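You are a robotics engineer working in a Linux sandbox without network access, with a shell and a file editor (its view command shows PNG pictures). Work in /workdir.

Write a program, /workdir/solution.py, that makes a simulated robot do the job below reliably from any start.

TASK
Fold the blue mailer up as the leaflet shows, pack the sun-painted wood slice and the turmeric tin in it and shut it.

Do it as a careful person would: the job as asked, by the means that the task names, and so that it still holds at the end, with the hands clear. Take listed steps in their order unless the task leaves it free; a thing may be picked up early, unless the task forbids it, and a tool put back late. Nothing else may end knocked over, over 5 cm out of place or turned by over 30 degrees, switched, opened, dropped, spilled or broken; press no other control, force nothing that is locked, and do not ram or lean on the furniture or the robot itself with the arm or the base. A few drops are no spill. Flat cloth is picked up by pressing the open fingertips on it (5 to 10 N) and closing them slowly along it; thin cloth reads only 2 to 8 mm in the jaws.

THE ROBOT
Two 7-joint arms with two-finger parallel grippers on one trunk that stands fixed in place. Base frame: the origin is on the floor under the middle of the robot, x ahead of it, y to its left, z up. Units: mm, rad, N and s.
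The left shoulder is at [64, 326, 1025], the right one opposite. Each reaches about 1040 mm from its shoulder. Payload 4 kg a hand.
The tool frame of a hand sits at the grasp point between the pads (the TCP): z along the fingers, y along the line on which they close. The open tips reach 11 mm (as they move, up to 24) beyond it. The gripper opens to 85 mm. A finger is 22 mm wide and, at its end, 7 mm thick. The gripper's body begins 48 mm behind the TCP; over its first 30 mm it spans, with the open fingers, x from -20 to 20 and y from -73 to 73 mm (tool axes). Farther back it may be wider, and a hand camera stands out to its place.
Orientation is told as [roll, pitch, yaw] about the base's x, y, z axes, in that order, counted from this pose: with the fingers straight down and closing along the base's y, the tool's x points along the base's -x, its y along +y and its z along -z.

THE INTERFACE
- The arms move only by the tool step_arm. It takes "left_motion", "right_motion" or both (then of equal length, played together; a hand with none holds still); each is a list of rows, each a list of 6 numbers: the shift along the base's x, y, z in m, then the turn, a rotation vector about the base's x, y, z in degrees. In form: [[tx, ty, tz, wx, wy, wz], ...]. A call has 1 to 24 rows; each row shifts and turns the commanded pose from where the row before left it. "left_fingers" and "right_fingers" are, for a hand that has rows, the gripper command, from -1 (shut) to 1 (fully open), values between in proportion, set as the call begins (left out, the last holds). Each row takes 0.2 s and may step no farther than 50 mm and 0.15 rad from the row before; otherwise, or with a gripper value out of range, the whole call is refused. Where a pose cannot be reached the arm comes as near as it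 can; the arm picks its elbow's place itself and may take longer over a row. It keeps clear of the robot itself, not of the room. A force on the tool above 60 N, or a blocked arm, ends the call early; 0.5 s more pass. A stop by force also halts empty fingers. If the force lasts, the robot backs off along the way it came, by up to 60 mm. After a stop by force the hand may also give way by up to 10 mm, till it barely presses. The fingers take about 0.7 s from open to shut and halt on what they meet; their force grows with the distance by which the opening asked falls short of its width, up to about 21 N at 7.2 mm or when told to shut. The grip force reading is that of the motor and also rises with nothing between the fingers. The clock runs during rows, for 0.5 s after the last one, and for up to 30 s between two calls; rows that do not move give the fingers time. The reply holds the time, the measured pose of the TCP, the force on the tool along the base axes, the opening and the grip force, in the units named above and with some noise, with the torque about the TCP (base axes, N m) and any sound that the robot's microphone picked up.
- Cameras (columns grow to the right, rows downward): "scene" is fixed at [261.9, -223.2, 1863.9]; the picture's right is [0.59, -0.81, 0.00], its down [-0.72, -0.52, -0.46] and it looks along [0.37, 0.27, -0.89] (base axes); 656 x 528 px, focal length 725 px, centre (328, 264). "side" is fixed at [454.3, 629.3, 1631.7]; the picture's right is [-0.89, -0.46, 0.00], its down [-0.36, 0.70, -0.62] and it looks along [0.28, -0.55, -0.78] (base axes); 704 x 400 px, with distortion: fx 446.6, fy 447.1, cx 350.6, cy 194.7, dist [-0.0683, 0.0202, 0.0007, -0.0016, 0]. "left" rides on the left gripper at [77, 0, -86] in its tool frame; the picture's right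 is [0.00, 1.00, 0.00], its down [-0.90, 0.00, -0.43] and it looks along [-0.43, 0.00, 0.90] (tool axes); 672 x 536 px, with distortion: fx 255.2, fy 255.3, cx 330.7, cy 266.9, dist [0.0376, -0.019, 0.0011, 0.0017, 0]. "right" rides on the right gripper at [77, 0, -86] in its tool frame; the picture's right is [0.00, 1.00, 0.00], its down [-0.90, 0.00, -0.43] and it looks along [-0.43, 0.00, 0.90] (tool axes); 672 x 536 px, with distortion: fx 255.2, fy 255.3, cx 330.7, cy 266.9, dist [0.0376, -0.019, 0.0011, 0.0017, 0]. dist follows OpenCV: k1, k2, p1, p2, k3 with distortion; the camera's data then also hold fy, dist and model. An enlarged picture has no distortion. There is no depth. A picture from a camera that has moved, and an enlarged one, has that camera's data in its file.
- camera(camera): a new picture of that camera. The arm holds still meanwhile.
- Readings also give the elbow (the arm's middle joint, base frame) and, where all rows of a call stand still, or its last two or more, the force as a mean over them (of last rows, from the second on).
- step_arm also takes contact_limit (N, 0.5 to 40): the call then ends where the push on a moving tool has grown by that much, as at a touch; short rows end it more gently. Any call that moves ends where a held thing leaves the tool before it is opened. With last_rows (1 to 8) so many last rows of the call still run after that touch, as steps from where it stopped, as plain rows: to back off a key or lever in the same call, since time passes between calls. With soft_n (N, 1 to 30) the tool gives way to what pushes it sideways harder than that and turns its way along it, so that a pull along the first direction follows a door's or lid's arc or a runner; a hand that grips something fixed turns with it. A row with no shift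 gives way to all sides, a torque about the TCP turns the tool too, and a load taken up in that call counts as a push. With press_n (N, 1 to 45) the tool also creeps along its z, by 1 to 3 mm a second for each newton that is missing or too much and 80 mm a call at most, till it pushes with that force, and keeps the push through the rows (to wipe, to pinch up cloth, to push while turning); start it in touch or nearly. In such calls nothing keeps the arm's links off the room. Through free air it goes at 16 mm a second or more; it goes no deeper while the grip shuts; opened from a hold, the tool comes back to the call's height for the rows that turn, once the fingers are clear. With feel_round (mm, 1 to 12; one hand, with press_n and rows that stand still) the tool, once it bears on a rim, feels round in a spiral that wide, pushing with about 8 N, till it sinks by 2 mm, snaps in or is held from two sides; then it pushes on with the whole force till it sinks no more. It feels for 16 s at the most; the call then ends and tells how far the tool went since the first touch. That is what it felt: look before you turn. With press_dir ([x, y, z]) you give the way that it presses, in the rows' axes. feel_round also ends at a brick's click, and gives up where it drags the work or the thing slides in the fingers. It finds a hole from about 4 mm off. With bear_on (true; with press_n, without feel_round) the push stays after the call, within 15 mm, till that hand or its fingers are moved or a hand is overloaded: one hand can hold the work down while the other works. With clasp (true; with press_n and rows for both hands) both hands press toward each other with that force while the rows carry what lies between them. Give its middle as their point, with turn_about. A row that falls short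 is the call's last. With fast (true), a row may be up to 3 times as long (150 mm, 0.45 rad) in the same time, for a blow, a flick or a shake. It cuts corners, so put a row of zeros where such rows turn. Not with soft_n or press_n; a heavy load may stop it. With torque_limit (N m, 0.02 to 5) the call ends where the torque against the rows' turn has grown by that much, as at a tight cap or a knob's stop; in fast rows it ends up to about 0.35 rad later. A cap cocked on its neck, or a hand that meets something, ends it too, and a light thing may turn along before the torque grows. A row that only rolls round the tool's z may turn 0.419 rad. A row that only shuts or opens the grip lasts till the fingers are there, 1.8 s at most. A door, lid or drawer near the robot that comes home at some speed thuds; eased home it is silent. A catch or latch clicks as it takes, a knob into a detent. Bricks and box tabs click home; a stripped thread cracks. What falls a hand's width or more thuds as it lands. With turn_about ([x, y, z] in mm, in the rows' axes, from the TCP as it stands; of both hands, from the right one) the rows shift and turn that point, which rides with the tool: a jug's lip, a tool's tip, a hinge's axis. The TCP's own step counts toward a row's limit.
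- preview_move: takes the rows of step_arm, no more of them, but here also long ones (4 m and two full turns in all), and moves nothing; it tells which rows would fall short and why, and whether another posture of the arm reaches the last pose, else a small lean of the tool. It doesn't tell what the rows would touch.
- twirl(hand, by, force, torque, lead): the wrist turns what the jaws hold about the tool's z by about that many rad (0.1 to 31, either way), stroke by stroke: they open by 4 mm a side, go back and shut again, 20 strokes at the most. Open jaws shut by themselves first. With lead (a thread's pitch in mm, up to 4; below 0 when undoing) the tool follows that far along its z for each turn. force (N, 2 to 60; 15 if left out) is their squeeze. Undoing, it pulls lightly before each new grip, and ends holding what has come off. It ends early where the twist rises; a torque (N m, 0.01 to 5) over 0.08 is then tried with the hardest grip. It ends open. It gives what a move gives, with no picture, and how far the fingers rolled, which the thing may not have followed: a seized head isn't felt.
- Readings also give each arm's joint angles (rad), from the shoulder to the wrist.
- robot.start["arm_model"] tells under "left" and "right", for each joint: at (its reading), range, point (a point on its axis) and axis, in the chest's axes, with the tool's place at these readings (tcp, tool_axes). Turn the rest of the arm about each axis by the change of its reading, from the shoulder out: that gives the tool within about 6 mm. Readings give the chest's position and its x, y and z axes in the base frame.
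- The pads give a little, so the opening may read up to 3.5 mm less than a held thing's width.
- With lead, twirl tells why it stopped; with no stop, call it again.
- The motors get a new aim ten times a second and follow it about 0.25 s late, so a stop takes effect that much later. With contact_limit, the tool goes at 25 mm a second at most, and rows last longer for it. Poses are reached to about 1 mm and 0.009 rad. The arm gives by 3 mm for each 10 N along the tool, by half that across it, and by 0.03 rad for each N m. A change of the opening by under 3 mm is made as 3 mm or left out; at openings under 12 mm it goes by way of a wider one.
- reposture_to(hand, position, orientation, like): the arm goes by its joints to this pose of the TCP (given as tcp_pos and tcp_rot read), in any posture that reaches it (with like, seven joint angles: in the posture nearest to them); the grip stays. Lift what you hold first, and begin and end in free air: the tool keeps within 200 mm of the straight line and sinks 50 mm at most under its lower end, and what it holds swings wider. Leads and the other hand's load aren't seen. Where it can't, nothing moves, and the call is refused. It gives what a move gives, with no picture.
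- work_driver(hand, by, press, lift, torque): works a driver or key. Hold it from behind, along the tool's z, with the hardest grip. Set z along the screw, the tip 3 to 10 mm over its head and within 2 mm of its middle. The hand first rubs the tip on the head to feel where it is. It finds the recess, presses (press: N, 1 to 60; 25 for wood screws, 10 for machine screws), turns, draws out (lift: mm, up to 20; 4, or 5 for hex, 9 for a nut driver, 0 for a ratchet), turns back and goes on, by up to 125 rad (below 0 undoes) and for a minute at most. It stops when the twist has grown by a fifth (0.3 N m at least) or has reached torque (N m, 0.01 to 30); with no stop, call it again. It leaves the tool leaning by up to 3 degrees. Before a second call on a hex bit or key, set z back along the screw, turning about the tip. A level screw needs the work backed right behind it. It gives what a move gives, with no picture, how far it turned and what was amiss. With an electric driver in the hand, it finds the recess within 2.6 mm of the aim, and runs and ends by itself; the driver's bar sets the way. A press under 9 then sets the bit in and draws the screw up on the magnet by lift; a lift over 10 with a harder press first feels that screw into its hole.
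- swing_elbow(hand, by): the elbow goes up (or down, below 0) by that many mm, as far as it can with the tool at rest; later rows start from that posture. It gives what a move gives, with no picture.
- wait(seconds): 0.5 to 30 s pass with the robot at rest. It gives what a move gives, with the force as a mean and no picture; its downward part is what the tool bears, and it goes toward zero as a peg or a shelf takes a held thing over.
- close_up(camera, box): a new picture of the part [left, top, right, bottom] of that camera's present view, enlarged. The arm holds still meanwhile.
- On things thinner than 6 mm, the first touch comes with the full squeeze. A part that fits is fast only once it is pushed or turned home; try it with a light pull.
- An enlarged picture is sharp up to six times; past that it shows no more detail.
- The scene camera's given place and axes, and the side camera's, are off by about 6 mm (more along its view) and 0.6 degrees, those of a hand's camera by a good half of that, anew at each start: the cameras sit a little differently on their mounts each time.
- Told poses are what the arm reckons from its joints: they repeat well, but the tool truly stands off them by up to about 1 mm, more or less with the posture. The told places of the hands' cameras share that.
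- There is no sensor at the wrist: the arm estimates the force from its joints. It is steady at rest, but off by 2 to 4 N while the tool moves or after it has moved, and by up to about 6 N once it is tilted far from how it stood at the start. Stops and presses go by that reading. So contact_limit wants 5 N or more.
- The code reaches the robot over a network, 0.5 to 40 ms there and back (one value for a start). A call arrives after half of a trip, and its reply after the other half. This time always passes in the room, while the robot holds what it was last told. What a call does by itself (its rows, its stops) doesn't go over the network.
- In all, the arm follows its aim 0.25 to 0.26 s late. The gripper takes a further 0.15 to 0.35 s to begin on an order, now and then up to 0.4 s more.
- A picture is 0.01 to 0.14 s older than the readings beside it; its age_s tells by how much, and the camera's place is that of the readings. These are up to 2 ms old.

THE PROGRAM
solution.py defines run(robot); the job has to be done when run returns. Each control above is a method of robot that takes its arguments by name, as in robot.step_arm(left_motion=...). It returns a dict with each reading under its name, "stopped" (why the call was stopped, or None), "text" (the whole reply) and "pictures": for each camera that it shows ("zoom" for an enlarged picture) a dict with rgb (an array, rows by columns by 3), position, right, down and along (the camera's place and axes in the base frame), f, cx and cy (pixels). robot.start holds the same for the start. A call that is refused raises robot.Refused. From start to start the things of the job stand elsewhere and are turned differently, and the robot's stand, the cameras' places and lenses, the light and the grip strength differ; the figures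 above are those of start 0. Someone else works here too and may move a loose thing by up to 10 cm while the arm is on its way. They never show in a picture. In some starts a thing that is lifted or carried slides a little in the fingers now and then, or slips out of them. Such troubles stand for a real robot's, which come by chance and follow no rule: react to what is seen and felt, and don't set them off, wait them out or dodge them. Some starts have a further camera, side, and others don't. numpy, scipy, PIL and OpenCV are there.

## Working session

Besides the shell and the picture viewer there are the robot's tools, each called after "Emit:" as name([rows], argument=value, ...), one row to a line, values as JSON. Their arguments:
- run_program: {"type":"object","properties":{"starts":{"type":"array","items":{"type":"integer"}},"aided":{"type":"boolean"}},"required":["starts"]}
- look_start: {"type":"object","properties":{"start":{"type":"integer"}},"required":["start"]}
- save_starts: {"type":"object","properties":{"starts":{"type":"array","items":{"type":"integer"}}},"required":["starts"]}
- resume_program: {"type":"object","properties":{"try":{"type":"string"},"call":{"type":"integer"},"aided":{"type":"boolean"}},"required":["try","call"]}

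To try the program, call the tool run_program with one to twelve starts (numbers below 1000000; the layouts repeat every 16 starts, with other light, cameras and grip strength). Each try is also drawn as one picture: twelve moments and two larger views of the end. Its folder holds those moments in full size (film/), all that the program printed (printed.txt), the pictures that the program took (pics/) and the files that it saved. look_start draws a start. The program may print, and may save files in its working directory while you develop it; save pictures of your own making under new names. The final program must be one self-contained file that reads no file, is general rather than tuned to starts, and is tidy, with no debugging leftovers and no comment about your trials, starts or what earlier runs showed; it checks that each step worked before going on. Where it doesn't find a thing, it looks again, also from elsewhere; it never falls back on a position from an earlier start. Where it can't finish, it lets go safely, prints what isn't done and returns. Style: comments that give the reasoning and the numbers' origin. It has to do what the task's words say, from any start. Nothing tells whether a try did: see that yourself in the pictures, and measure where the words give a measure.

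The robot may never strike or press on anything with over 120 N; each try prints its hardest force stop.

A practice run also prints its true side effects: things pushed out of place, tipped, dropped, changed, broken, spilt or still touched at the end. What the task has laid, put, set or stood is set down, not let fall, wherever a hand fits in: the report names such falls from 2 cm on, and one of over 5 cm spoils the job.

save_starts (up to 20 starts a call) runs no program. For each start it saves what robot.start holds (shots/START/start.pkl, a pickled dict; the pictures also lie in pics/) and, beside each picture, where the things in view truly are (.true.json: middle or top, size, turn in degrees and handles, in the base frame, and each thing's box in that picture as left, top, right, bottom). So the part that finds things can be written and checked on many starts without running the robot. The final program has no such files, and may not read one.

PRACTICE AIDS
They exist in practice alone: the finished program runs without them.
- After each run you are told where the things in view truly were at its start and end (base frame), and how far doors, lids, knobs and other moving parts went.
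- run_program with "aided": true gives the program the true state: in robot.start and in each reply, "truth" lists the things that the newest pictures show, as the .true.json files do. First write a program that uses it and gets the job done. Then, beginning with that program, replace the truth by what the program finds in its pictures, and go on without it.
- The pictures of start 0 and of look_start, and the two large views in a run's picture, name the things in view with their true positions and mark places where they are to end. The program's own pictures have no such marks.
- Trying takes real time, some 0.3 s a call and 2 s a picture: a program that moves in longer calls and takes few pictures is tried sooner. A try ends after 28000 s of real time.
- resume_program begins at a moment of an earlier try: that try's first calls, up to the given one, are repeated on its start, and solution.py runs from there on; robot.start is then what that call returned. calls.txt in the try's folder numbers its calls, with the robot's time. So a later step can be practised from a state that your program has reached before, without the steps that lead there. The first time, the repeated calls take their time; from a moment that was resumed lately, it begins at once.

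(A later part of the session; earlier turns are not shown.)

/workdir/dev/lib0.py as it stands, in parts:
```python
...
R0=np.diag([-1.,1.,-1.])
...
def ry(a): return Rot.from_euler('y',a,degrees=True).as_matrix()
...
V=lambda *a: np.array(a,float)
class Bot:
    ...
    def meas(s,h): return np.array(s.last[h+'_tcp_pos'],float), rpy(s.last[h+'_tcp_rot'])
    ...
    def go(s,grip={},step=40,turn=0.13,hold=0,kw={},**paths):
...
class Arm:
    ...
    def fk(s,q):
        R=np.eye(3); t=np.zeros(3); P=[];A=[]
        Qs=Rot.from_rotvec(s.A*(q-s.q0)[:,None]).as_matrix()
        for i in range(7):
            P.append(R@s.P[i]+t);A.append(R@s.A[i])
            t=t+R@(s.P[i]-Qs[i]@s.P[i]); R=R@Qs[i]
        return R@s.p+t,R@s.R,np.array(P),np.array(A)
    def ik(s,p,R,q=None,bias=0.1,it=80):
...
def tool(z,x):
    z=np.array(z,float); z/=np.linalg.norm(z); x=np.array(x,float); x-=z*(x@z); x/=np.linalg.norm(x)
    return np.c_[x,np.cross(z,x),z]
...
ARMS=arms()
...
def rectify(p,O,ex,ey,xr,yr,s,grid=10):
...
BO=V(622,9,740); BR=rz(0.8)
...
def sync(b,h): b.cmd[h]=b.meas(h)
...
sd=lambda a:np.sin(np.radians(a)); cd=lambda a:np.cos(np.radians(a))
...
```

View /workdir/pics/m.png

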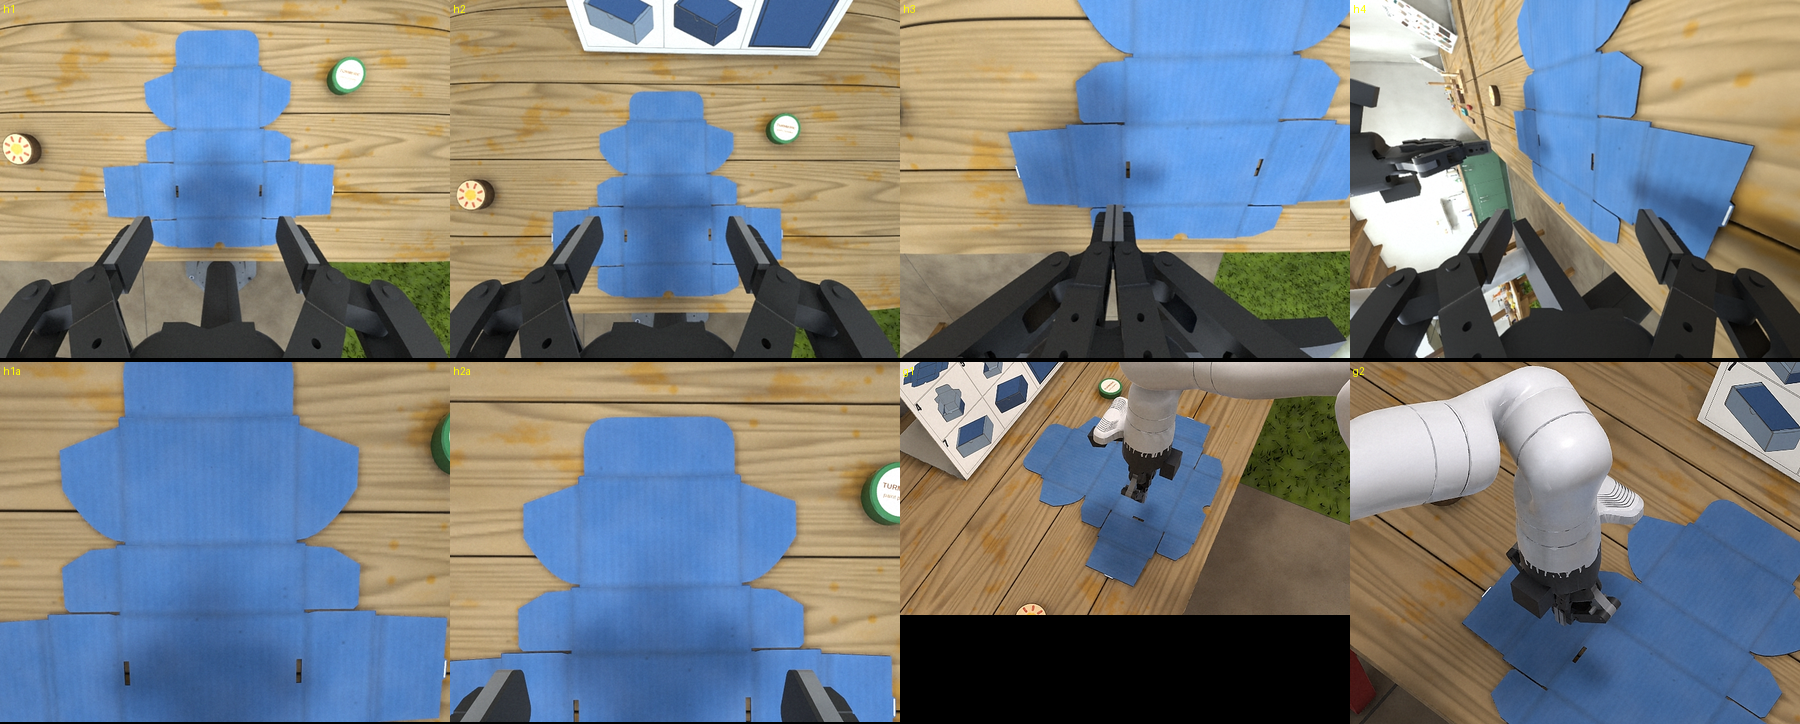

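```bash
cd /workdir && cat > dev/outl.py <<'E'
import sys; sys.path.insert(0,'dev')
from lib0 import *
import cv2,glob
for s in range(16):
    T={}
    for f in glob.glob(f'shots/{s}/pics/*.true.json'):
        for t in json.load(open(f))['things']: T[t['name']]=t
    m=T['blue mailer']; print(s,m['centre'],m['size'],m['yaw']+90,[ (T[k]['centre'],T[k]['size'][0],T[k]['size'][2]) for k in T if 'slice' in k or 'tin' in k],[k for k in T if 'mailer' not in k and 'slice' not in k and 'tin' not in k])
p=pickle.load(open('runs/005_start0/h2a.pkl','rb'))
# fit homography from a few picked corners
im=rectify(p,BO+V(0,0,2.7),BR@V(0,-1,0),BR@V(1,0,0),(-215,215),(-20,280),4,grid=10)
Image.fromarray(im).save('pics/m.png')
E
python3 dev/outl.py
```

```text
0 [622.0, 9.0, 741.0] [166.0, 103.0, 3.0] 1.0 [([696.0, 347.0, 748.0], 54.0, 16.0), ([814.0, -197.0, 748.0], 53.0, 17.0)] []
1 [599.0, -21.0, 741.0] [166.0, 103.0, 3.0] -1.0 [([730.0, 212.0, 748.0], 54.0, 16.0), ([608.0, -297.0, 748.0], 53.0, 17.0)] []
2 [624.0, 69.0, 741.0] [166.0, 103.0, 3.0] -14.0 [([629.0, 323.0, 748.0], 54.0, 16.0), ([761.0, -300.0, 748.0], 53.0, 17.0)] []
3 [617.0, 39.0, 741.0] [166.0, 103.0, 3.0] -10.0 [([810.0, 303.0, 748.0], 54.0, 16.0), ([574.0, -313.0, 748.0], 53.0, 17.0)] []
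4 [602.0, -7.0, 741.0] [166.0, 103.0, 3.0] 8.0 [([652.0, 319.0, 748.0], 54.0, 16.0), ([637.0, -331.0, 748.0], 53.0, 17.0)] []
5 [616.0, 17.0, 741.0] [166.0, 103.0, 3.0] -16.0 [([725.0, 302.0, 748.0], 54.0, 16.0), ([691.0, -283.0, 748.0], 53.0, 17.0)] []
6 [621.0, -43.0, 741.0] [166.0, 103.0, 3.0] -32.0 [([729.0, 349.0, 748.0], 54.0, 16.0), ([686.0, -303.0, 748.0], 53.0, 17.0)] []
7 [625.0, -59.0, 741.0] [166.0, 103.0, 3.0] 31.0 [([594.0, 312.0, 748.0], 54.0, 16.0), ([730.0, -310.0, 748.0], 53.0, 17.0)] []
8 [614.0, -28.0, 741.0] [166.0, 103.0, 3.0] -5.0 [([663.0, 227.0, 748.0], 54.0, 16.0), ([732.0, -265.0, 748.0], 53.0, 17.0)] []
9 [626.0, 8.0, 741.0] [166.0, 103.0, 3.0] 35.0 [([612.0, 261.0, 748.0], 54.0, 16.0), ([776.0, -300.0, 748.0], 53.0, 17.0)] []
10 [598.0, 32.0, 741.0] [166.0, 103.0, 3.0] 5.0 [([765.0, 315.0, 748.0], 54.0, 16.0), ([587.0, -247.0, 748.0], 53.0, 17.0)] []
11 [611.0, -18.0, 741.0] [166.0, 103.0, 3.0] -14.0 [([755.0, 260.0, 748.0], 54.0, 16.0), ([724.0, -308.0, 748.0], 53.0, 17.0)] []
12 [623.0, -54.0, 741.0] [166.0, 103.0, 3.0] 16.0 [([811.0, 327.0, 748.0], 54.0, 16.0), ([633.0, -342.0, 748.0], 53.0, 17.0)] []
13 [603.0, 36.0, 741.0] [166.0, 103.0, 3.0] 5.0 [([614.0, 322.0, 748.0], 54.0, 16.0), ([686.0, -259.0, 748.0], 53.0, 17.0)] []
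14 [610.0, -5.0, 741.0] [166.0, 103.0, 3.0] 4.0 [([742.0, 230.0, 748.0], 54.0, 16.0), ([707.0, -315.0, 748.0], 53.0, 17.0)] []
15 [633.0, -19.0, 741.0] [166.0, 103.0, 3.0] 7.0 [([713.0, 345.0, 748.0], 54.0, 16.0), ([657.0, -342.0, 748.0], 53.0, 17.0)] []
```

View /workdir/pics/m.png

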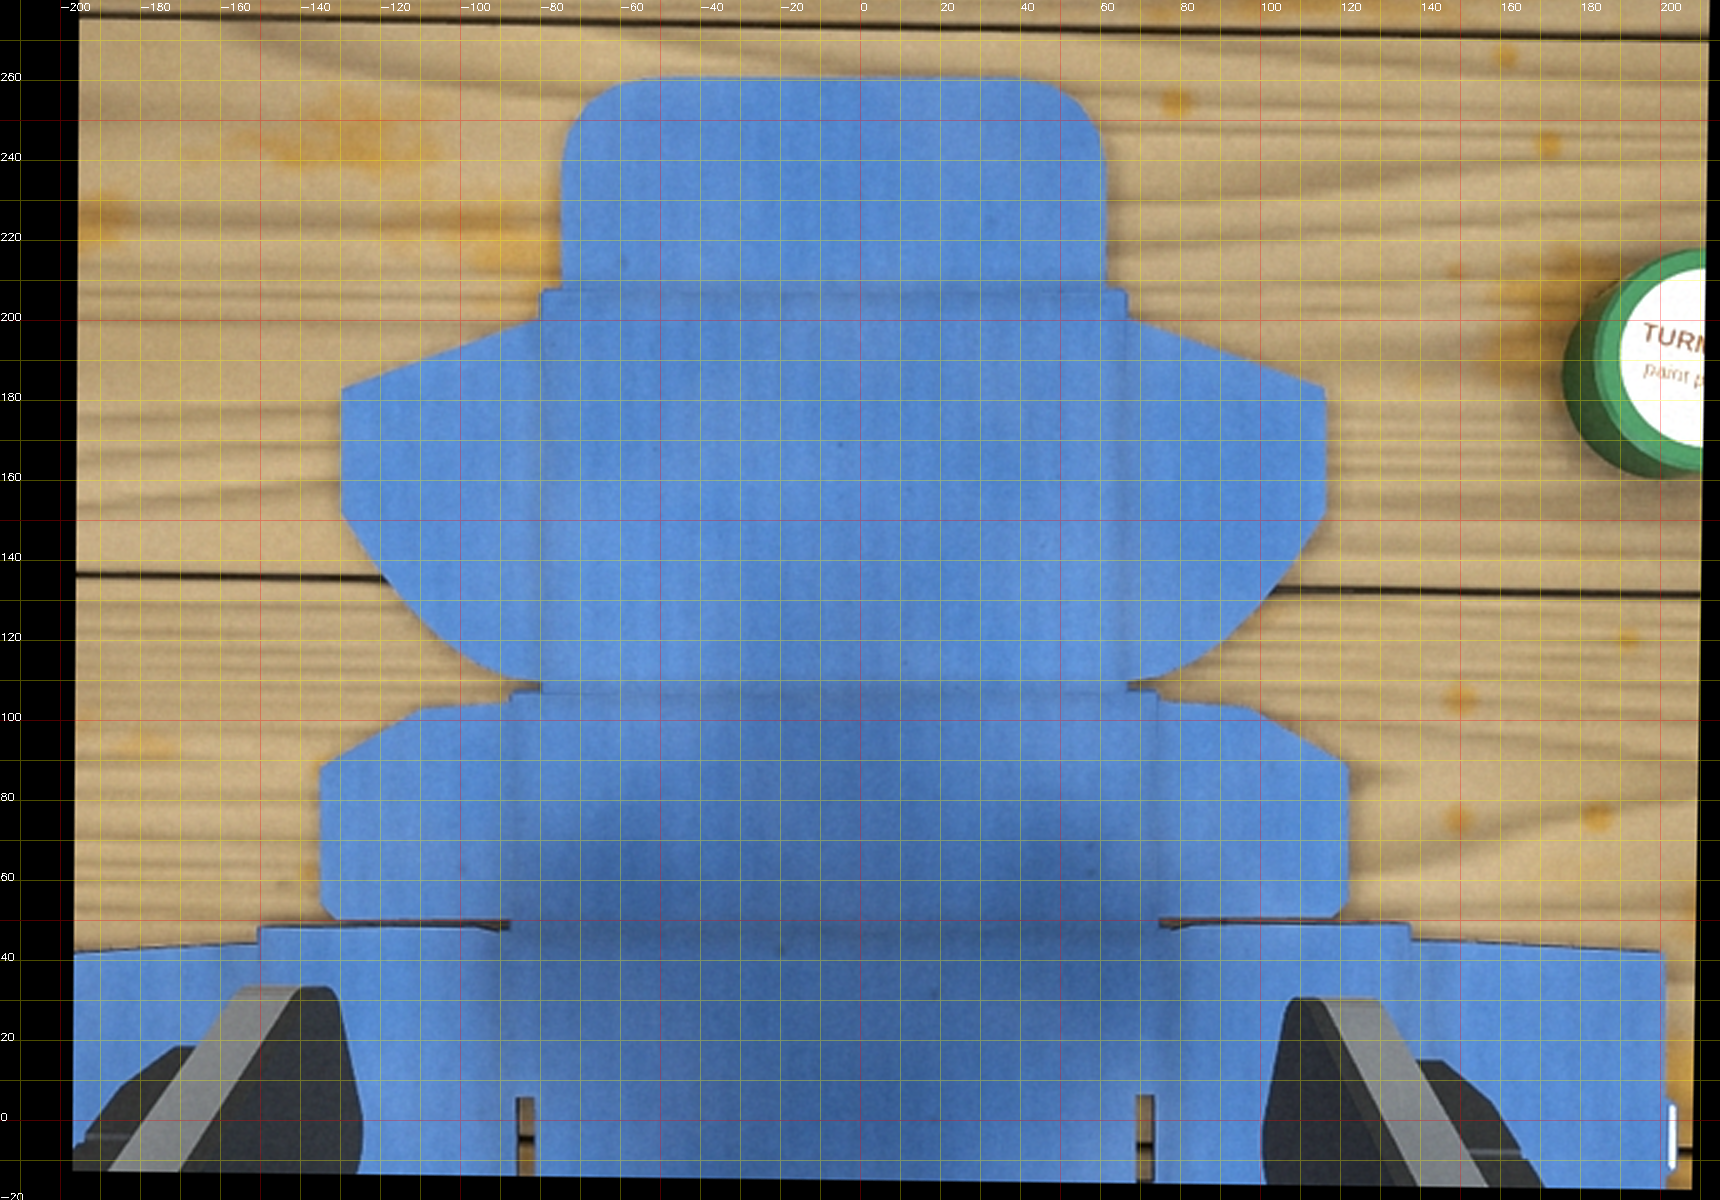

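```bash
cd /workdir && cat > dev/model.py <<'E'
import numpy as np, cv2
from scipy.spatial.transform import Rotation as Rot
TH=2.7
def _sym(half): return half+[(u,-v) for u,v in half[::-1]]
def _panels():
    notch=[(-110.5+11*np.cos(a),11*np.sin(a)) for a in np.radians([0,30,60,90])]
    P={'base':(None,None,None,_sym([(-51.5,83),(51.5,83)])),
       'front':('base',(-51.5,0),(0,1),_sym(notch+[(-110.5,80.3),(-51.5,80.3)])),
       'back':('base',(51.5,0),(0,-1),_sym([(51.5,80.3),(110.5,80.3)])),
       'lid':('back',(110.5,0),(0,-1),_sym([(110.5,72.4),(209.5,72.4)])),
       'tuck':('lid',(209.5,0),(0,-1),_sym([(209.5,67.3),(241,67.3),(249.6,64.9),(256.5,59.9),(260.4,53),(262,45)]))}
    ear=[(54.1,79),(54.1,123.1),(58,127),(92.1,127),(106.4,102.4),(108,79)]
    for s,n in((1,'L'),(-1,'R')):
        m=lambda pts:[(u,s*v) for u,v in pts]
        P['fear'+n]=('front',(0,s*79),(s,0),m([(-u,v) for u,v in ear]))
        P['bear'+n]=('back',(0,s*79),(s,0),m(ear))
        P['outer'+n]=('base',(0,s*83),(s,0),m([(-52.4,83),(-52.4,142),(52.4,142),(52.4,83)]))
        P['top'+n]=('outer'+n,(0,s*142),(s,0),m([(-48.8,142),(-48.8,149),(48.8,149),(48.8,142)]))
        P['inner'+n]=('top'+n,(0,s*149),(s,0),m([(-48.8,149),(-45.6,205.6),(45.6,205.6),(48.8,149)]))
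        P['wing'+n]=('lid',(0,s*71),(s,0),m([(112.3,71),(113.8,79.7),(118.8,89.5),(127.1,100.4),(139.5,111.3),(154.3,121.6),(184.9,121.6),(202.4,71)]))
    return P
PANELS=_panels()
def frames(ang,O=(0,0,0),R=np.eye(3)):
    F={}
    for n,(par,h,ax,_) in PANELS.items():
        if par is None: F[n]=(np.array(R),np.array(O,float)+R@np.array([0,0,TH/2])); continue
        Q=Rot.from_rotvec(np.r_[ax,0]*np.radians(ang.get(n,0.))).as_matrix(); h=np.r_[h,0.]; Rp,tp=F[par]
        F[n]=(Rp@Q,tp+Rp@(h-Q@h))
    return F
def _samples(poly,d=3.):
    poly=np.array(poly,float); out=[]
    for a,b in zip(poly,np.roll(poly,-1,0)):
        k=max(1,int(np.linalg.norm(b-a)/1.5)); out+=[a+(b-a)*i/k for i in range(k)]
    c=poly.astype(np.float32)
    out+=[(u,v) for u in np.arange(poly[:,0].min(),poly[:,0].max(),d) for v in np.arange(poly[:,1].min(),poly[:,1].max(),d) if cv2.pointPolygonTest(c,(u,v),False)>0]
    return np.c_[np.array(out),np.zeros(len(out))]
SAMP={n:_samples(p[3]) for n,p in PANELS.items()}
def tipz(w): return 24-57.2+np.sqrt(57.5**2-(w/2-5.7)**2)
def hand_prims(w):
    """boxes (name, centre, R, half) in tool frame"""
    t=tipz(w); B=[]; I=np.eye(3)
    def box(n,x,y,z): B.append((n,np.array([np.mean(x),np.mean(y),np.mean(z)]),I,np.abs([np.diff(x)[0],np.diff(y)[0],np.diff(z)[0]])/2))
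    def link(n,a,b,r,hx):
        a=np.array(a,float);b=np.array(b,float);d=b-a;L=np.linalg.norm(d);d/=L
        B.append((n,np.r_[0,(a+b)/2],np.array([[1,0,0],[0,d[1],d[0]],[0,-d[0],d[1]]]),np.array([hx,r,L/2+r*.7])))
    th=.8*(1-w/85)
    for s,n in((1,'+'),(-1,'-')):
        box('pad'+n,(-11,11),(s*w/2,s*(w/2+6.5)),(t-37.5,t))
        box('fol'+n,(-11,11),(s*(w/2+6),s*(w/2+13)),(t-40,t-6))
        j=(s*(w/2+7.5),t-44.5); c=(s*(w/2+25.5),t-51); d=(s*(30.6+31.5*np.cos(th)+3.8*np.sin(th)),-83.7+31.5*np.sin(th)-3.8*np.cos(th))
        link('knu'+n,j,c,6.5,14); link('cou'+n,c,d,6,12); link('dri'+n,d,(s*30.6,-83.7),7,12); link('spr'+n,(s*13.2,-77.7),j,5.5,19.5)
    box('palm',(-20,20),(-38,38),(-100,-55)); box('palm',(-20,20),(-10,10),(-60,-48))
    box('blk',(-54,-30),(-17,17),(-122,-82)); box('cam',(65,100),(-15,15),(-117,-82)); box('vis',(38,80),(-45,45),(-166,-130))
    return B
CYL=[('body',38,-140,-90),('wrist',47,-350,-135)]
def hand_dist(X,pose,w):
    p,R=pose; Y=(X-p)@R; D=[];N=[]
    for n,c,Q,h in hand_prims(w):
        q=np.abs((Y-c)@Q)-h; D.append(np.linalg.norm(np.maximum(q,0),axis=1)+np.minimum(q.max(1),0)); N.append(n)
    for n,r,a,b in CYL:
        q=np.c_[np.hypot(Y[:,0],Y[:,1])-r,np.abs(Y[:,2]-(a+b)/2)-(b-a)/2]; D.append(np.linalg.norm(np.maximum(q,0),axis=1)+np.minimum(q.max(1),0)); N.append(n)
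    return np.array(D),N
CORN=np.array([[i,j,k] for i in(-1,1) for j in(-1,1) for k in(-1,1)],float)
def hand_pts(pose,w):
    p,R=pose; out=[];N=[]
    g=np.array([[i,j,k] for i in(-1,0,1) for j in(-1,0,1) for k in(-1,0,1)],float)
    for n,c,Q,h in hand_prims(w): out.append((g*h)@Q.T+c); N+=[n]*27
    for n,r,a,b in CYL:
        q=[(r*np.cos(t),r*np.sin(t),z) for t in np.arange(12)*np.pi/6 for z in np.linspace(a,b,5)]; out.append(q); N+=[n]*60
    return np.vstack(out)@R.T+p,N
def clear(pose,w,ang,O=(0,0,0),R=np.eye(3),lim=6,other=None,table=0):
    """near contacts of hand (box frame) with panels"""
    out=[]
    for n,(Q,t) in frames(ang,O,R).items():
        D,N=hand_dist(SAMP[n]@Q.T+t,pose,w); d=D.min(1)-TH/2
        for i in np.argsort(d)[:2]:
            if d[i]<lim: out.append(f'{n}/{N[i]}:{d[i]:.1f}')
    X,N=hand_pts(pose,w); i=X[:,2].argmin()
    if X[i,2]-table<lim: out.append(f'table/{N[i]}:{X[i,2]-table:.1f}')
    if other is not None:
        D,M=hand_dist(X,*other); a,b=np.unravel_index(D.argmin(),D.shape); out.append(f'other {N[b]}/{M[a]}:{D.min():.0f}')
    return ' '.join(out)
def draw(ang,hands=(),O=(0,0,0),R=np.eye(3),views=((180,0),(90,0),(180,90),(215,30)),S=1.1,size=440,c=(0,0,90)):
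    ims=[]
    for az,el in views:
        a,e=np.radians([az,el]); n=np.array([np.cos(a)*np.cos(e),np.sin(a)*np.cos(e),np.sin(e)]); r=np.array([-np.sin(a),np.cos(a),0]); up=np.cross(n,r)
        im=np.full((size,size,3),255,np.uint8); L=[]
        for k,(Q,t) in frames(ang,O,R).items():
            X=np.c_[PANELS[k][3],np.zeros(len(PANELS[k][3]))]@Q.T+t; L.append((X,(120,170,240),0))
        for (pose,w),col in zip(hands,((200,90,90),(90,170,90))):
            p,Rt=pose
            for _,cc,Q,h in hand_prims(w): L.append((((CORN*h)@Q.T+cc)@Rt.T+p,col,1))
            for _,rr,a0,b0 in CYL: L.append((np.array([(rr*np.cos(t),rr*np.sin(t),z) for t in np.arange(12)*np.pi/6 for z in(a0,b0)])@Rt.T+p,col,1))
        cv2.line(im,(0,int(size/2+S*c[2]*up[2])),(size,int(size/2+S*c[2]*up[2])),(200,200,200))
        for X,col,hull in sorted(L,key=lambda l:l[0].mean(0)@n):
            q=(np.c_[(X-c)@r,-(X-c)@up]*S+size/2).astype(np.int32); q=cv2.convexHull(q) if hull else q
            o=im.copy(); cv2.fillPoly(o,[q],col); im=cv2.addWeighted(im,.4,o,.6,0); cv2.polylines(im,[q],True,(0,0,0))
        ims.append(im)
    return np.hstack(ims)
E
cat > dev/t.py <<'E'
import sys; sys.path.insert(0,'/workdir/dev')
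from lib0 import *; from model import *
def loc(p,z,x,off=(0,0,24)):
    R=tool(z,x); return np.array(p,float)-R@np.array(off,float),R
E
cat > /tmp/a.py <<'E'
exec(open('/workdir/dev/t.py').read())
ang=dict(front=90,back=90,fearL=90,fearR=90,bearL=90,bearR=90,outerL=90,topL=90,innerL=45,outerR=90,topR=90,innerR=90,lid=-10,tuck=110,wingL=90,wingR=90)
h=loc((0,62,25),(0,0,-1),(-1,0,0))
print(clear(h,40,ang))
Image.fromarray(draw(ang,[(h,40)])).save('/workdir/pics/m.png')
E
python3 /tmp/a.py
```

```text
tuck/blk:-13.2 tuck/body:-12.8 fearL/pad+:1.6 bearL/pad+:1.6 outerL/pad+:-2.4 outerL/fol+:3.6 topL/pad+:-2.4 topL/fol+:3.6 innerL/pad-:-1.2 innerL/pad+:4.7 wingL/palm:-11.5 wingL/blk:-9.3
```

View /workdir/pics/m.png

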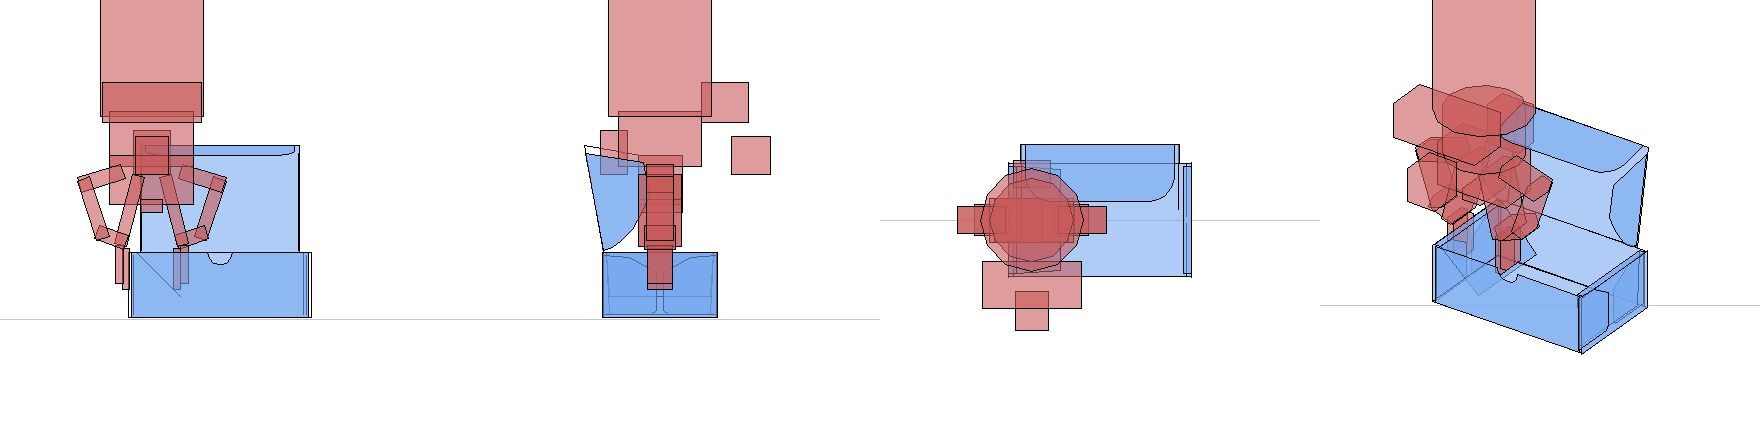

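```bash
cd /workdir && cat >> dev/t.py <<'E'
np.set_printoptions(precision=2,suppress=True,linewidth=170)
def W(pose,O=V(552,0,740),R=np.eye(3)): return O+R@pose[0],R@pose[1]
def ikpath(h,poses,O=V(552,0,740),every=1):
    q=None
    for i,p in enumerate(poses):
        q,e=ARMS[h].ik(*W(p,O),q=q)
        if i%every==0: print(h,i,q,round(e,1),ARMS[h].fk(q)[2][[3,5]].round(0).tolist())
def front(s,a,v0=40,d=33,g=30):
    e=V(-cd(a),0,sd(a)); Y=V(0,1,0)
    return loc(V(-51.5,0,1.35)+e*d+Y*s*v0,-e*cd(g)-s*Y*sd(g),e*sd(g)-s*Y*cd(g))
def back(s,a,v0=72,d=22,g=62):
    e=V(cd(a),0,sd(a)); Y=V(0,1,0)
    return loc(V(51.5,0,1.35)+e*d+Y*s*v0,-e*cd(g)-s*Y*sd(g),e*sd(g)-s*Y*cd(g))
def tilt(pose,t,c=V(-51.5,0,0)):
    Q=ry(-t); return c+Q@(pose[0]-c),Q@pose[1]
E
cat > /tmp/a.py <<'E'
exec(open('/workdir/dev/t.py').read())
ikpath('right',[front(-1,a) for a in (0,10,20,40,60,90,110,125)])
for a in (0,60,90,125): print(a,clear(front(-1,a),2.7,dict(front=a),table=-100))
print('back')
O=V(580,0,740)
ikpath('left',[tilt(back(1,0),30),tilt(back(1,15),15)]+[back(1,a) for a in (30,60,90,110,125)],O)
for a in (30,45,60,90,125): print(a,clear(back(1,a),2.7,dict(front=90,back=a),lim=12))
t=30; Q=ry(-t); c=V(-51.5,0,0); Ob=c-Q@c
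for w,v0 in ((30,140),(30,100),(30,72),(2.7,72)):
    P=back(1,0); P=(P[0]-P[1][:,2]*(v0-72),P[1])
    print(w,v0,clear(tilt(P,t),w,dict(front=90),Ob,Q,lim=12,other=(tilt(front(-1,90),t),2.7)))
Image.fromarray(np.vstack([draw(dict(front=90),[(tilt(back(1,0),t),3),(tilt(front(-1,90),t),3)],Ob,Q,S=.8),draw(dict(front=90,back=120),[(back(1,120),3)],S=.8)])).save('/workdir/pics/m.png')
E
python3 /tmp/a.py
```

```text
right 0 [ 1.62  1.98  0.54  2.27 -1.03 -1.61  0.36] 0.0 [[47.0, 55.0, 855.0], [179.0, -207.0, 741.0]]
right 1 [ 1.7   1.98  0.71  2.41 -0.78 -1.48  0.07] 0.0 [[15.0, 52.0, 855.0], [184.0, -207.0, 797.0]]
right 2 [ 1.3   1.64  0.57  2.51 -0.44 -1.82  0.41] 1.0 [[178.0, 73.0, 994.0], [199.0, -207.0, 851.0]]
right 3 [ 0.63  1.06  0.09  2.51  0.09 -1.44  1.13] 14.4 [[359.0, -117.0, 1231.0], [260.0, -203.0, 945.0]]
right 4 [ 0.33  0.75 -0.1   2.33  0.4  -0.64  0.92] 0.0 [[333.0, -241.0, 1332.0], [340.0, -207.0, 1020.0]]
right 5 [-0.11  0.86 -0.59  1.8  -0.16  0.42  1.45] 0.0 [[375.0, -370.0, 1301.0], [500.0, -207.0, 1063.0]]
right 6 [ 0.03  0.99 -0.35  1.4  -0.36  0.99  1.45] 0.0 [[411.0, -325.0, 1256.0], [610.0, -207.0, 1044.0]]
right 7 [ 0.06  1.19 -0.31  1.05 -0.37  1.38  1.31] 0.0 [[449.0, -311.0, 1184.0], [685.0, -207.0, 1005.0]]
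0 front/pad+:-0.0 front/pad-:-0.0 fearR/spr+:2.8 fearR/spr-:2.8
60 front/pad-:-0.0 front/pad+:0.0 fearR/spr-:2.8 fearR/spr+:2.8
90 front/pad-:-0.0 front/pad+:0.0 fearR/spr-:2.8 fearR/spr+:2.8
125 front/pad+:-0.0 front/pad-:0.0 fearR/spr+:2.8 fearR/spr-:2.8
back
left 0 [-0.11  1.66 -0.43  0.29 -0.73  1.85  0.93] 0.0 [[476.0, 380.0, 989.0], [772.0, 367.0, 882.0]]
left 1 [ 0.02  1.96 -0.4   0.05 -0.9   2.02  0.62] 129.1 [[450.0, 329.0, 867.0], [735.0, 312.0, 736.0]]
left 2 [ 0.08  2.09 -0.43  0.05 -0.94  2.02  0.46] 270.8 [[426.0, 308.0, 818.0], [690.0, 274.0, 651.0]]
left 3 [-0.21  1.46 -0.47  0.82 -0.61  1.38  1.58] 0.0 [[467.0, 424.0, 1073.0], [721.0, 367.0, 896.0]]
left 4 [-0.39  1.33 -0.65  1.31 -0.59  0.86  2.17] 0.0 [[434.0, 491.0, 1131.0], [631.0, 367.0, 920.0]]
left 5 [-0.58  1.43 -0.93  1.55 -0.41  0.48  2.46] 0.0 [[404.0, 564.0, 1089.0], [570.0, 367.0, 909.0]]
left 6 [-0.7   1.6  -1.12  1.68 -0.05  0.25  2.49] 0.0 [[375.0, 609.0, 1016.0], [529.0, 367.0, 887.0]]
30 base/pad-:10.9 base/pad+:10.9 back/pad+:-0.0 back/pad-:-0.0 bearL/pad+:-0.0 bearL/pad-:-0.0 outerL/pad-:11.6 outerL/pad+:11.7 wingL/cam:8.6 wingL/spr+:11.8 table/dri-:-27.0
45 base/pad+:10.9 base/pad-:10.9 back/pad+:-0.0 back/pad-:-0.0 bearL/pad+:-0.0 bearL/pad-:-0.0 outerL/pad-:11.7 outerL/pad+:11.8 wingL/cam:8.6 wingL/spr+:11.8 table/cou-:-6.0
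60 base/pad+:10.9 base/pad-:10.9 back/pad-:-0.0 back/pad+:-0.0 bearL/pad-:-0.0 bearL/pad+:-0.0 outerL/pad-:11.9 wingL/cam:8.6 wingL/spr-:11.8 table/fol-:7.2
90 base/pad+:10.9 base/pad-:10.9 back/pad-:-0.0 back/pad+:-0.0 bearL/pad-:-0.0 bearL/pad+:-0.0 wingL/cam:8.6 wingL/spr-:11.8
125 base/fol+:2.8 base/pad+:4.3 back/pad+:-0.0 back/pad-:-0.0 bearL/pad+:-0.0 bearL/pad-:-0.0 outerL/fol+:2.8 outerL/knu+:5.4 topL/cou+:6.1 topL/dri+:6.9 innerL/cou+:5.7 innerL/dri+:6.4 wingL/cam:8.6 wingL/spr+:11.8 table/fol+:5.4
30 140 other pad+/fol+:218
30 100 other pad+/fol+:179
30 72 wingL/cam:8.6 other pad+/fol+:152
2.7 72 base/pad+:10.9 base/pad-:10.9 back/pad+:-0.0 back/pad-:-0.0 bearL/pad+:-0.0 bearL/pad-:-0.0 outerL/pad+:11.5 outerL/pad-:11.5 wingL/cam:8.6 wingL/spr+:11.8 other pad+/fol+:154
```

View /workdir/pics/m.png

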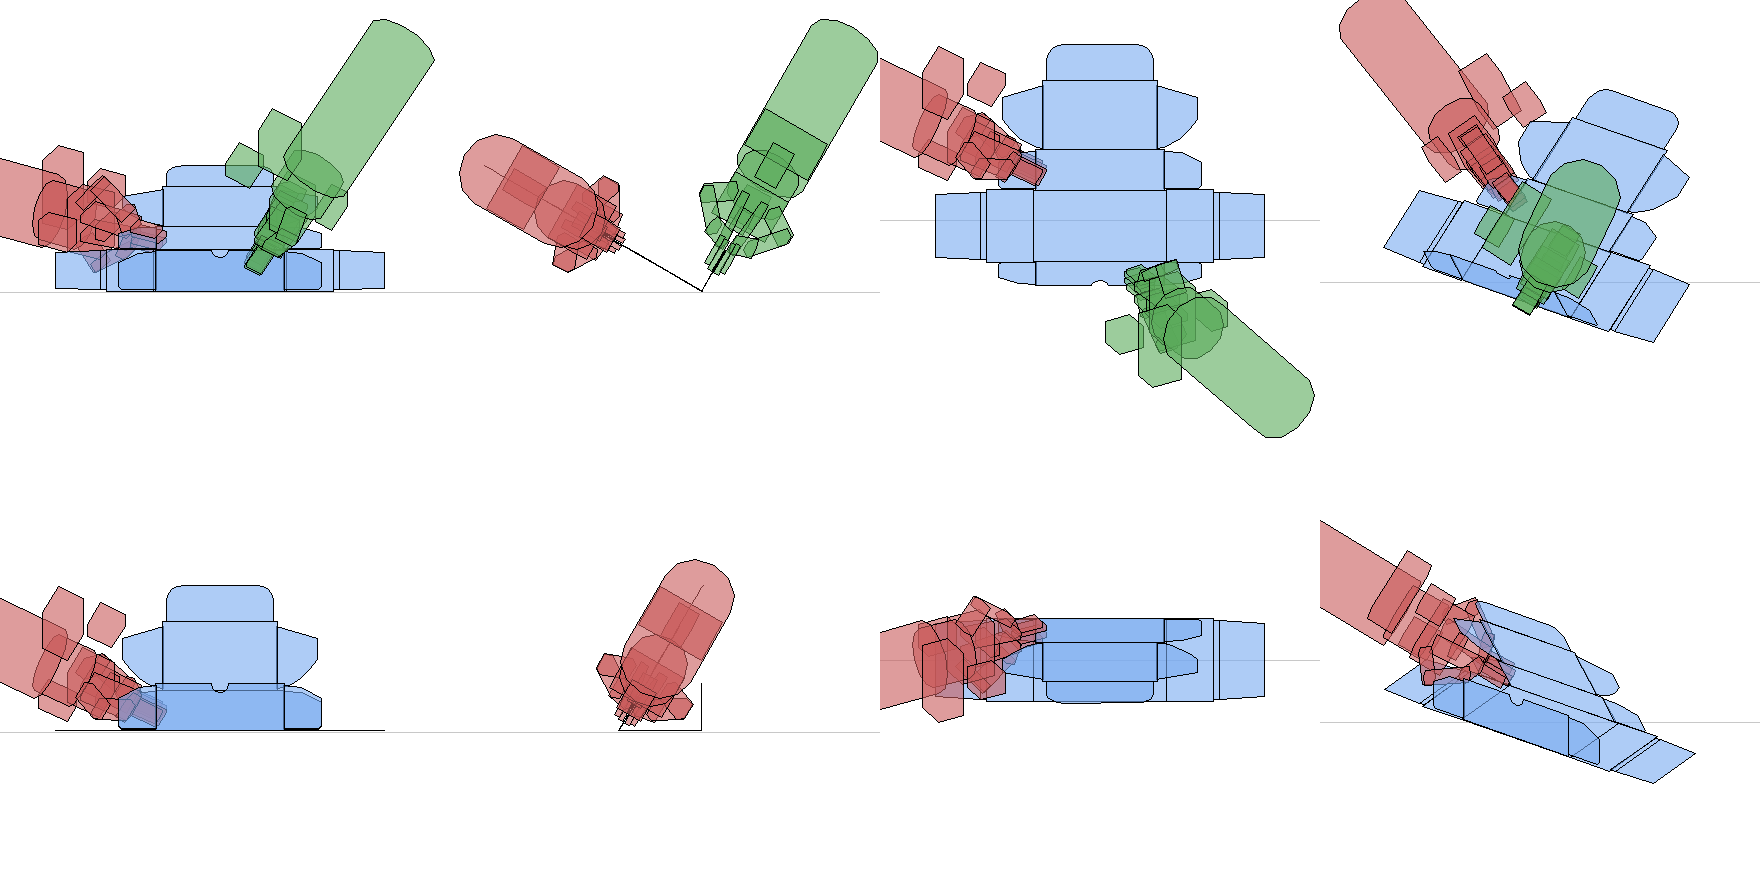

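```bash
cd /workdir && cat > /tmp/a.py <<'E'
exec(open('/workdir/dev/t.py').read())
for g in (50,60):
  ikpath('right',[front(-1,a,g=g,d=36) for a in (0,10,20,40,60,90,110,125)])
  for a in (0,60,90,125): print(a,clear(front(-1,a,g=g,d=36),2.7,dict(front=a),table=-100 if a==0 else 0,lim=15))
print('back')
O=V(575,0,740)
for g,d,v0 in ((62,26,72),(66,28,72),(66,28,76),(70,32,72),(58,22,76)):
    print(g,d,v0,clear(back(1,125,v0,d,g),2.7,dict(front=90,back=125),lim=14))
ikpath('left',[tilt(back(1,a,72,28,66),t) for a,t in ((0,45),(30,25),(55,10),(70,0),(90,0),(110,0),(125,0))],O)
E
python3 /tmp/a.py
```

```text
right 0 [-0.72  2.05 -0.64  2.2  -1.98  1.05 -0.37] 0.0 [[339.0, -582.0, 835.0], [250.0, -295.0, 741.0]]
right 1 [-0.51  1.84 -0.56  2.3  -2.16  1.28 -0.57] 0.0 [[413.0, -533.0, 917.0], [254.0, -295.0, 785.0]]
right 2 [-0.32  1.62 -0.46  2.38 -2.31  1.41 -0.88] 0.0 [[458.0, -466.0, 1008.0], [265.0, -295.0, 827.0]]
right 3 [-0.03  1.2  -0.2   2.41 -2.4   1.32 -1.65] 0.0 [[452.0, -346.0, 1178.0], [309.0, -295.0, 902.0]]
right 4 [ 0.03  0.95 -0.11  2.27 -2.14  0.94 -2.36] 0.0 [[402.0, -327.0, 1270.0], [375.0, -295.0, 958.0]]
right 5 [ 0.35  0.93  0.41  1.89 -1.51  1.19 -3.03] 158.4 [[382.0, -219.0, 1273.0], [500.0, -296.0, 992.0]]
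right 6 [ 0.52  1.18  0.81  1.58 -1.51  1.7  -3.03] 297.6 [[403.0, -143.0, 1182.0], [586.0, -296.0, 977.0]]
right 7 [ 0.46  1.31  0.84  1.32 -1.52  1.89 -3.03] 391.2 [[429.0, -154.0, 1127.0], [644.0, -296.0, 946.0]]
0 front/pad+:-0.0 front/pad-:-0.0 fearR/knu+:1.2 fearR/knu-:1.2
60 front/pad-:-0.0 front/pad+:0.0 fearR/knu-:1.2 fearR/knu+:1.2
90 front/pad-:-0.0 front/pad+:0.0 fearR/knu-:1.2 fearR/knu+:1.2
125 front/pad+:-0.0 front/pad-:0.0 fearR/knu+:1.2 fearR/knu-:1.2
right 0 [-0.75  1.92 -0.66  2.11 -1.78  0.84 -0.68] 0.0 [[345.0, -605.0, 884.0], [298.0, -329.0, 741.0]]
right 1 [-0.57  1.73 -0.54  2.19 -1.94  1.04 -0.85] 0.0 [[406.0, -560.0, 961.0], [301.0, -329.0, 777.0]]
right 2 [-0.44  1.56 -0.45  2.25 -2.04  1.14 -1.1 ] 0.0 [[439.0, -513.0, 1030.0], [310.0, -329.0, 811.0]]
right 3 [-0.26  1.28 -0.32  2.27 -2.08  1.11 -1.69] 0.0 [[447.0, -440.0, 1148.0], [345.0, -329.0, 872.0]]
right 4 [-0.23  1.1  -0.31  2.16 -1.88  0.88 -2.35] 0.0 [[423.0, -422.0, 1216.0], [399.0, -329.0, 917.0]]
right 5 [ 0.15  1.02  0.22  1.87 -1.51  1.24 -3.03] 118.3 [[416.0, -280.0, 1243.0], [500.0, -329.0, 944.0]]
right 6 [ 0.35  1.18  0.59  1.62 -1.52  1.65 -3.03] 262.4 [[428.0, -201.0, 1182.0], [570.0, -329.0, 932.0]]
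right 7 [ 0.35  1.3   0.66  1.41 -1.53  1.82 -3.03] 359.1 [[444.0, -196.0, 1134.0], [616.0, -329.0, 907.0]]
0 front/pad+:-0.0 front/pad-:-0.0 fearR/pad+:0.5 fearR/pad-:0.5
60 front/pad-:-0.0 front/pad+:0.0 fearR/pad-:0.5 fearR/pad+:0.5
90 front/pad-:-0.0 front/pad+:0.0 fearR/pad-:0.5 fearR/pad+:0.5
125 base/fol+:14.6 front/pad+:-0.0 front/pad-:0.0 fearR/pad+:0.5 fearR/pad-:0.5
back
62 26 72 base/fol+:6.0 base/pad+:7.5 back/pad+:-0.0 back/pad-:0.0 bearL/pad+:-0.0 bearL/pad-:0.0 outerL/fol+:6.1 outerL/knu+:8.5 topL/cou+:9.3 topL/dri+:10.1 innerL/cou+:9.0 innerL/dri+:9.6 wingL/spr+:8.7 wingL/spr-:8.7 table/fol+:8.7
66 28 72 base/fol+:7.2 base/pad+:8.8 back/pad+:-0.0 back/pad-:-0.0 bearL/pad+:-0.0 bearL/pad-:0.0 outerL/fol+:7.2 outerL/knu+:7.5 topL/cou+:6.7 topL/dri+:7.5 innerL/cou+:5.8 innerL/dri+:6.4 wingL/spr+:10.2 wingL/spr-:10.2 table/cou+:8.5
66 28 76 base/fol+:7.6 base/pad+:8.9 back/pad+:-0.0 back/pad-:-0.0 bearL/pad+:-0.0 bearL/pad-:0.0 outerL/fol+:7.1 outerL/knu+:7.5 topL/cou+:7.2 topL/dri+:8.7 innerL/cou+:5.8 innerL/dri+:6.3 wingL/spr+:12.5 wingL/spr-:12.5 table/cou+:8.5
70 32 72 base/fol+:9.8 base/pad+:11.9 back/pad+:-0.0 back/pad-:0.0 lid/pad+:12.9 lid/pad-:12.9 bearL/pad+:-0.0 bearL/pad-:0.0 outerL/cou+:6.9 outerL/knu+:8.0 topL/cou+:5.7 topL/dri+:6.5 innerL/blk:3.5 innerL/cou+:4.3 wingL/spr+:10.1 wingL/spr-:10.1 table/blk:5.9
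58 22 76 base/pad+:4.5 base/fol+:4.7 back/pad+:-0.0 back/pad-:-0.0 bearL/pad+:-0.0 bearL/pad-:0.0 outerL/fol+:3.5 outerL/pad+:4.6 topL/cou+:10.4 topL/dri+:11.3 innerL/cou+:10.4 innerL/dri+:11.2 wingL/cam:6.9 wingL/spr+:11.3 table/fol+:6.0
left 0 [-0.26  1.39 -0.51  0.91 -0.67  1.47  1.34] 0.0 [[458.0, 441.0, 1105.0], [711.0, 377.0, 929.0]]
left 1 [-0.26  1.41 -0.51  0.91 -0.65  1.39  1.51] 0.0 [[459.0, 441.0, 1097.0], [710.0, 377.0, 919.0]]
left 2 [-0.28  1.4  -0.53  0.99 -0.64  1.27  1.71] 0.0 [[456.0, 452.0, 1099.0], [694.0, 377.0, 907.0]]
left 3 [-0.3   1.41 -0.55  1.04 -0.63  1.19  1.82] 0.0 [[454.0, 459.0, 1095.0], [682.0, 377.0, 895.0]]
left 4 [-0.42  1.36 -0.68  1.32 -0.62  0.88  2.22] 0.0 [[432.0, 504.0, 1116.0], [626.0, 377.0, 905.0]]
left 5 [-0.59  1.46 -0.92  1.54 -0.47  0.55  2.55] 0.0 [[402.0, 570.0, 1077.0], [570.0, 377.0, 895.0]]
left 6 [-0.71  1.62 -1.11  1.65 -0.18  0.34  2.64] 0.0 [[372.0, 612.0, 1008.0], [532.0, 377.0, 875.0]]
```

```bash
cd /workdir && cat >> dev/lib0.py <<'E'
def loc(p,z,x,off=(0,0,24)):
    R=tool(z,x); return np.array(p,float)-R@np.array(off,float),R
def Wd(pose): return BO+BR@pose[0],BR@pose[1]
def front(s,a,v0=40,d=33,g=30):
    e=V(-cd(a),0,sd(a)); Y=V(0,1,0)
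    return loc(V(-51.5,0,1.35)+e*d+Y*s*v0,-e*cd(g)-s*Y*sd(g),e*sd(g)-s*Y*cd(g))
def back(s,a,v0=72,d=28,g=66):
    e=V(cd(a),0,sd(a)); Y=V(0,1,0)
    return loc(V(51.5,0,1.35)+e*d+Y*s*v0,-e*cd(g)-s*Y*sd(g),e*sd(g)-s*Y*cd(g))
def tilt(pose,t,c=V(-51.5,0,0)):
    Q=ry(-t); return c+Q@(pose[0]-c),Q@pose[1]
def up(pose,d): return pose[0]+np.array(d,float),pose[1]
def backoff(pose,d): return pose[0]-pose[1][:,2]*d,pose[1]
def repq(b,h,pose,q):
    p,R=pose
    b.last=b.r.reposture_to(hand=h,position=list(map(float,p)),orientation=list(map(float,Rot.from_matrix(R@R0.T).as_euler('xyz'))),like=list(map(float,q))); b.n+=1
    b.cmd[h]=b.meas(h)
def jst(b,h,tag=''):
    L=b.last; p,R=b.meas(h); c,C=b.cmd[h]
    print(f"[{b.n}] {tag} t={L['clock']} q={np.round(L[h+'_joint angles'],2).tolist()} d={np.linalg.norm(p-c):.1f} {np.degrees(Rot.from_matrix(R@C.T).magnitude()):.1f}",*[l[:200] for l in L['text'].split('\n') if 'reach' in l or 'clear' in l or 'short' in l])
E
cat > dev/e1.py <<'E'
def run(robot):
    global BO,BR
    b=Bot(robot); BO=V(552,0,760); BR=np.eye(3)
    h='right'
    for g,a0 in ((0,25),(15,25),(55,5),(70,5)):
        P=lambda a: Wd(front(-1,a,g=g,d=36))
        q=ARMS[h].ik(*P(110))[0]
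        for a in range(110,a0-1,-5): q,e=ARMS[h].ik(*P(a),q=q)
        print('g',g,np.round(q,2),round(e,1))
        try: repq(b,h,P(a0),q)
        except robot.Refused as e: print('refused',e); continue
        jst(b,h,a0)
        for a in range(a0+20,126,20):
            b.go(right=[P(x) for x in range(a-15,a+1,5)],hold=1); jst(b,h,a)
        sync(b,h)
E
cat dev/lib0.py dev/e1.py > solution.py
```

```text
(no output)
```

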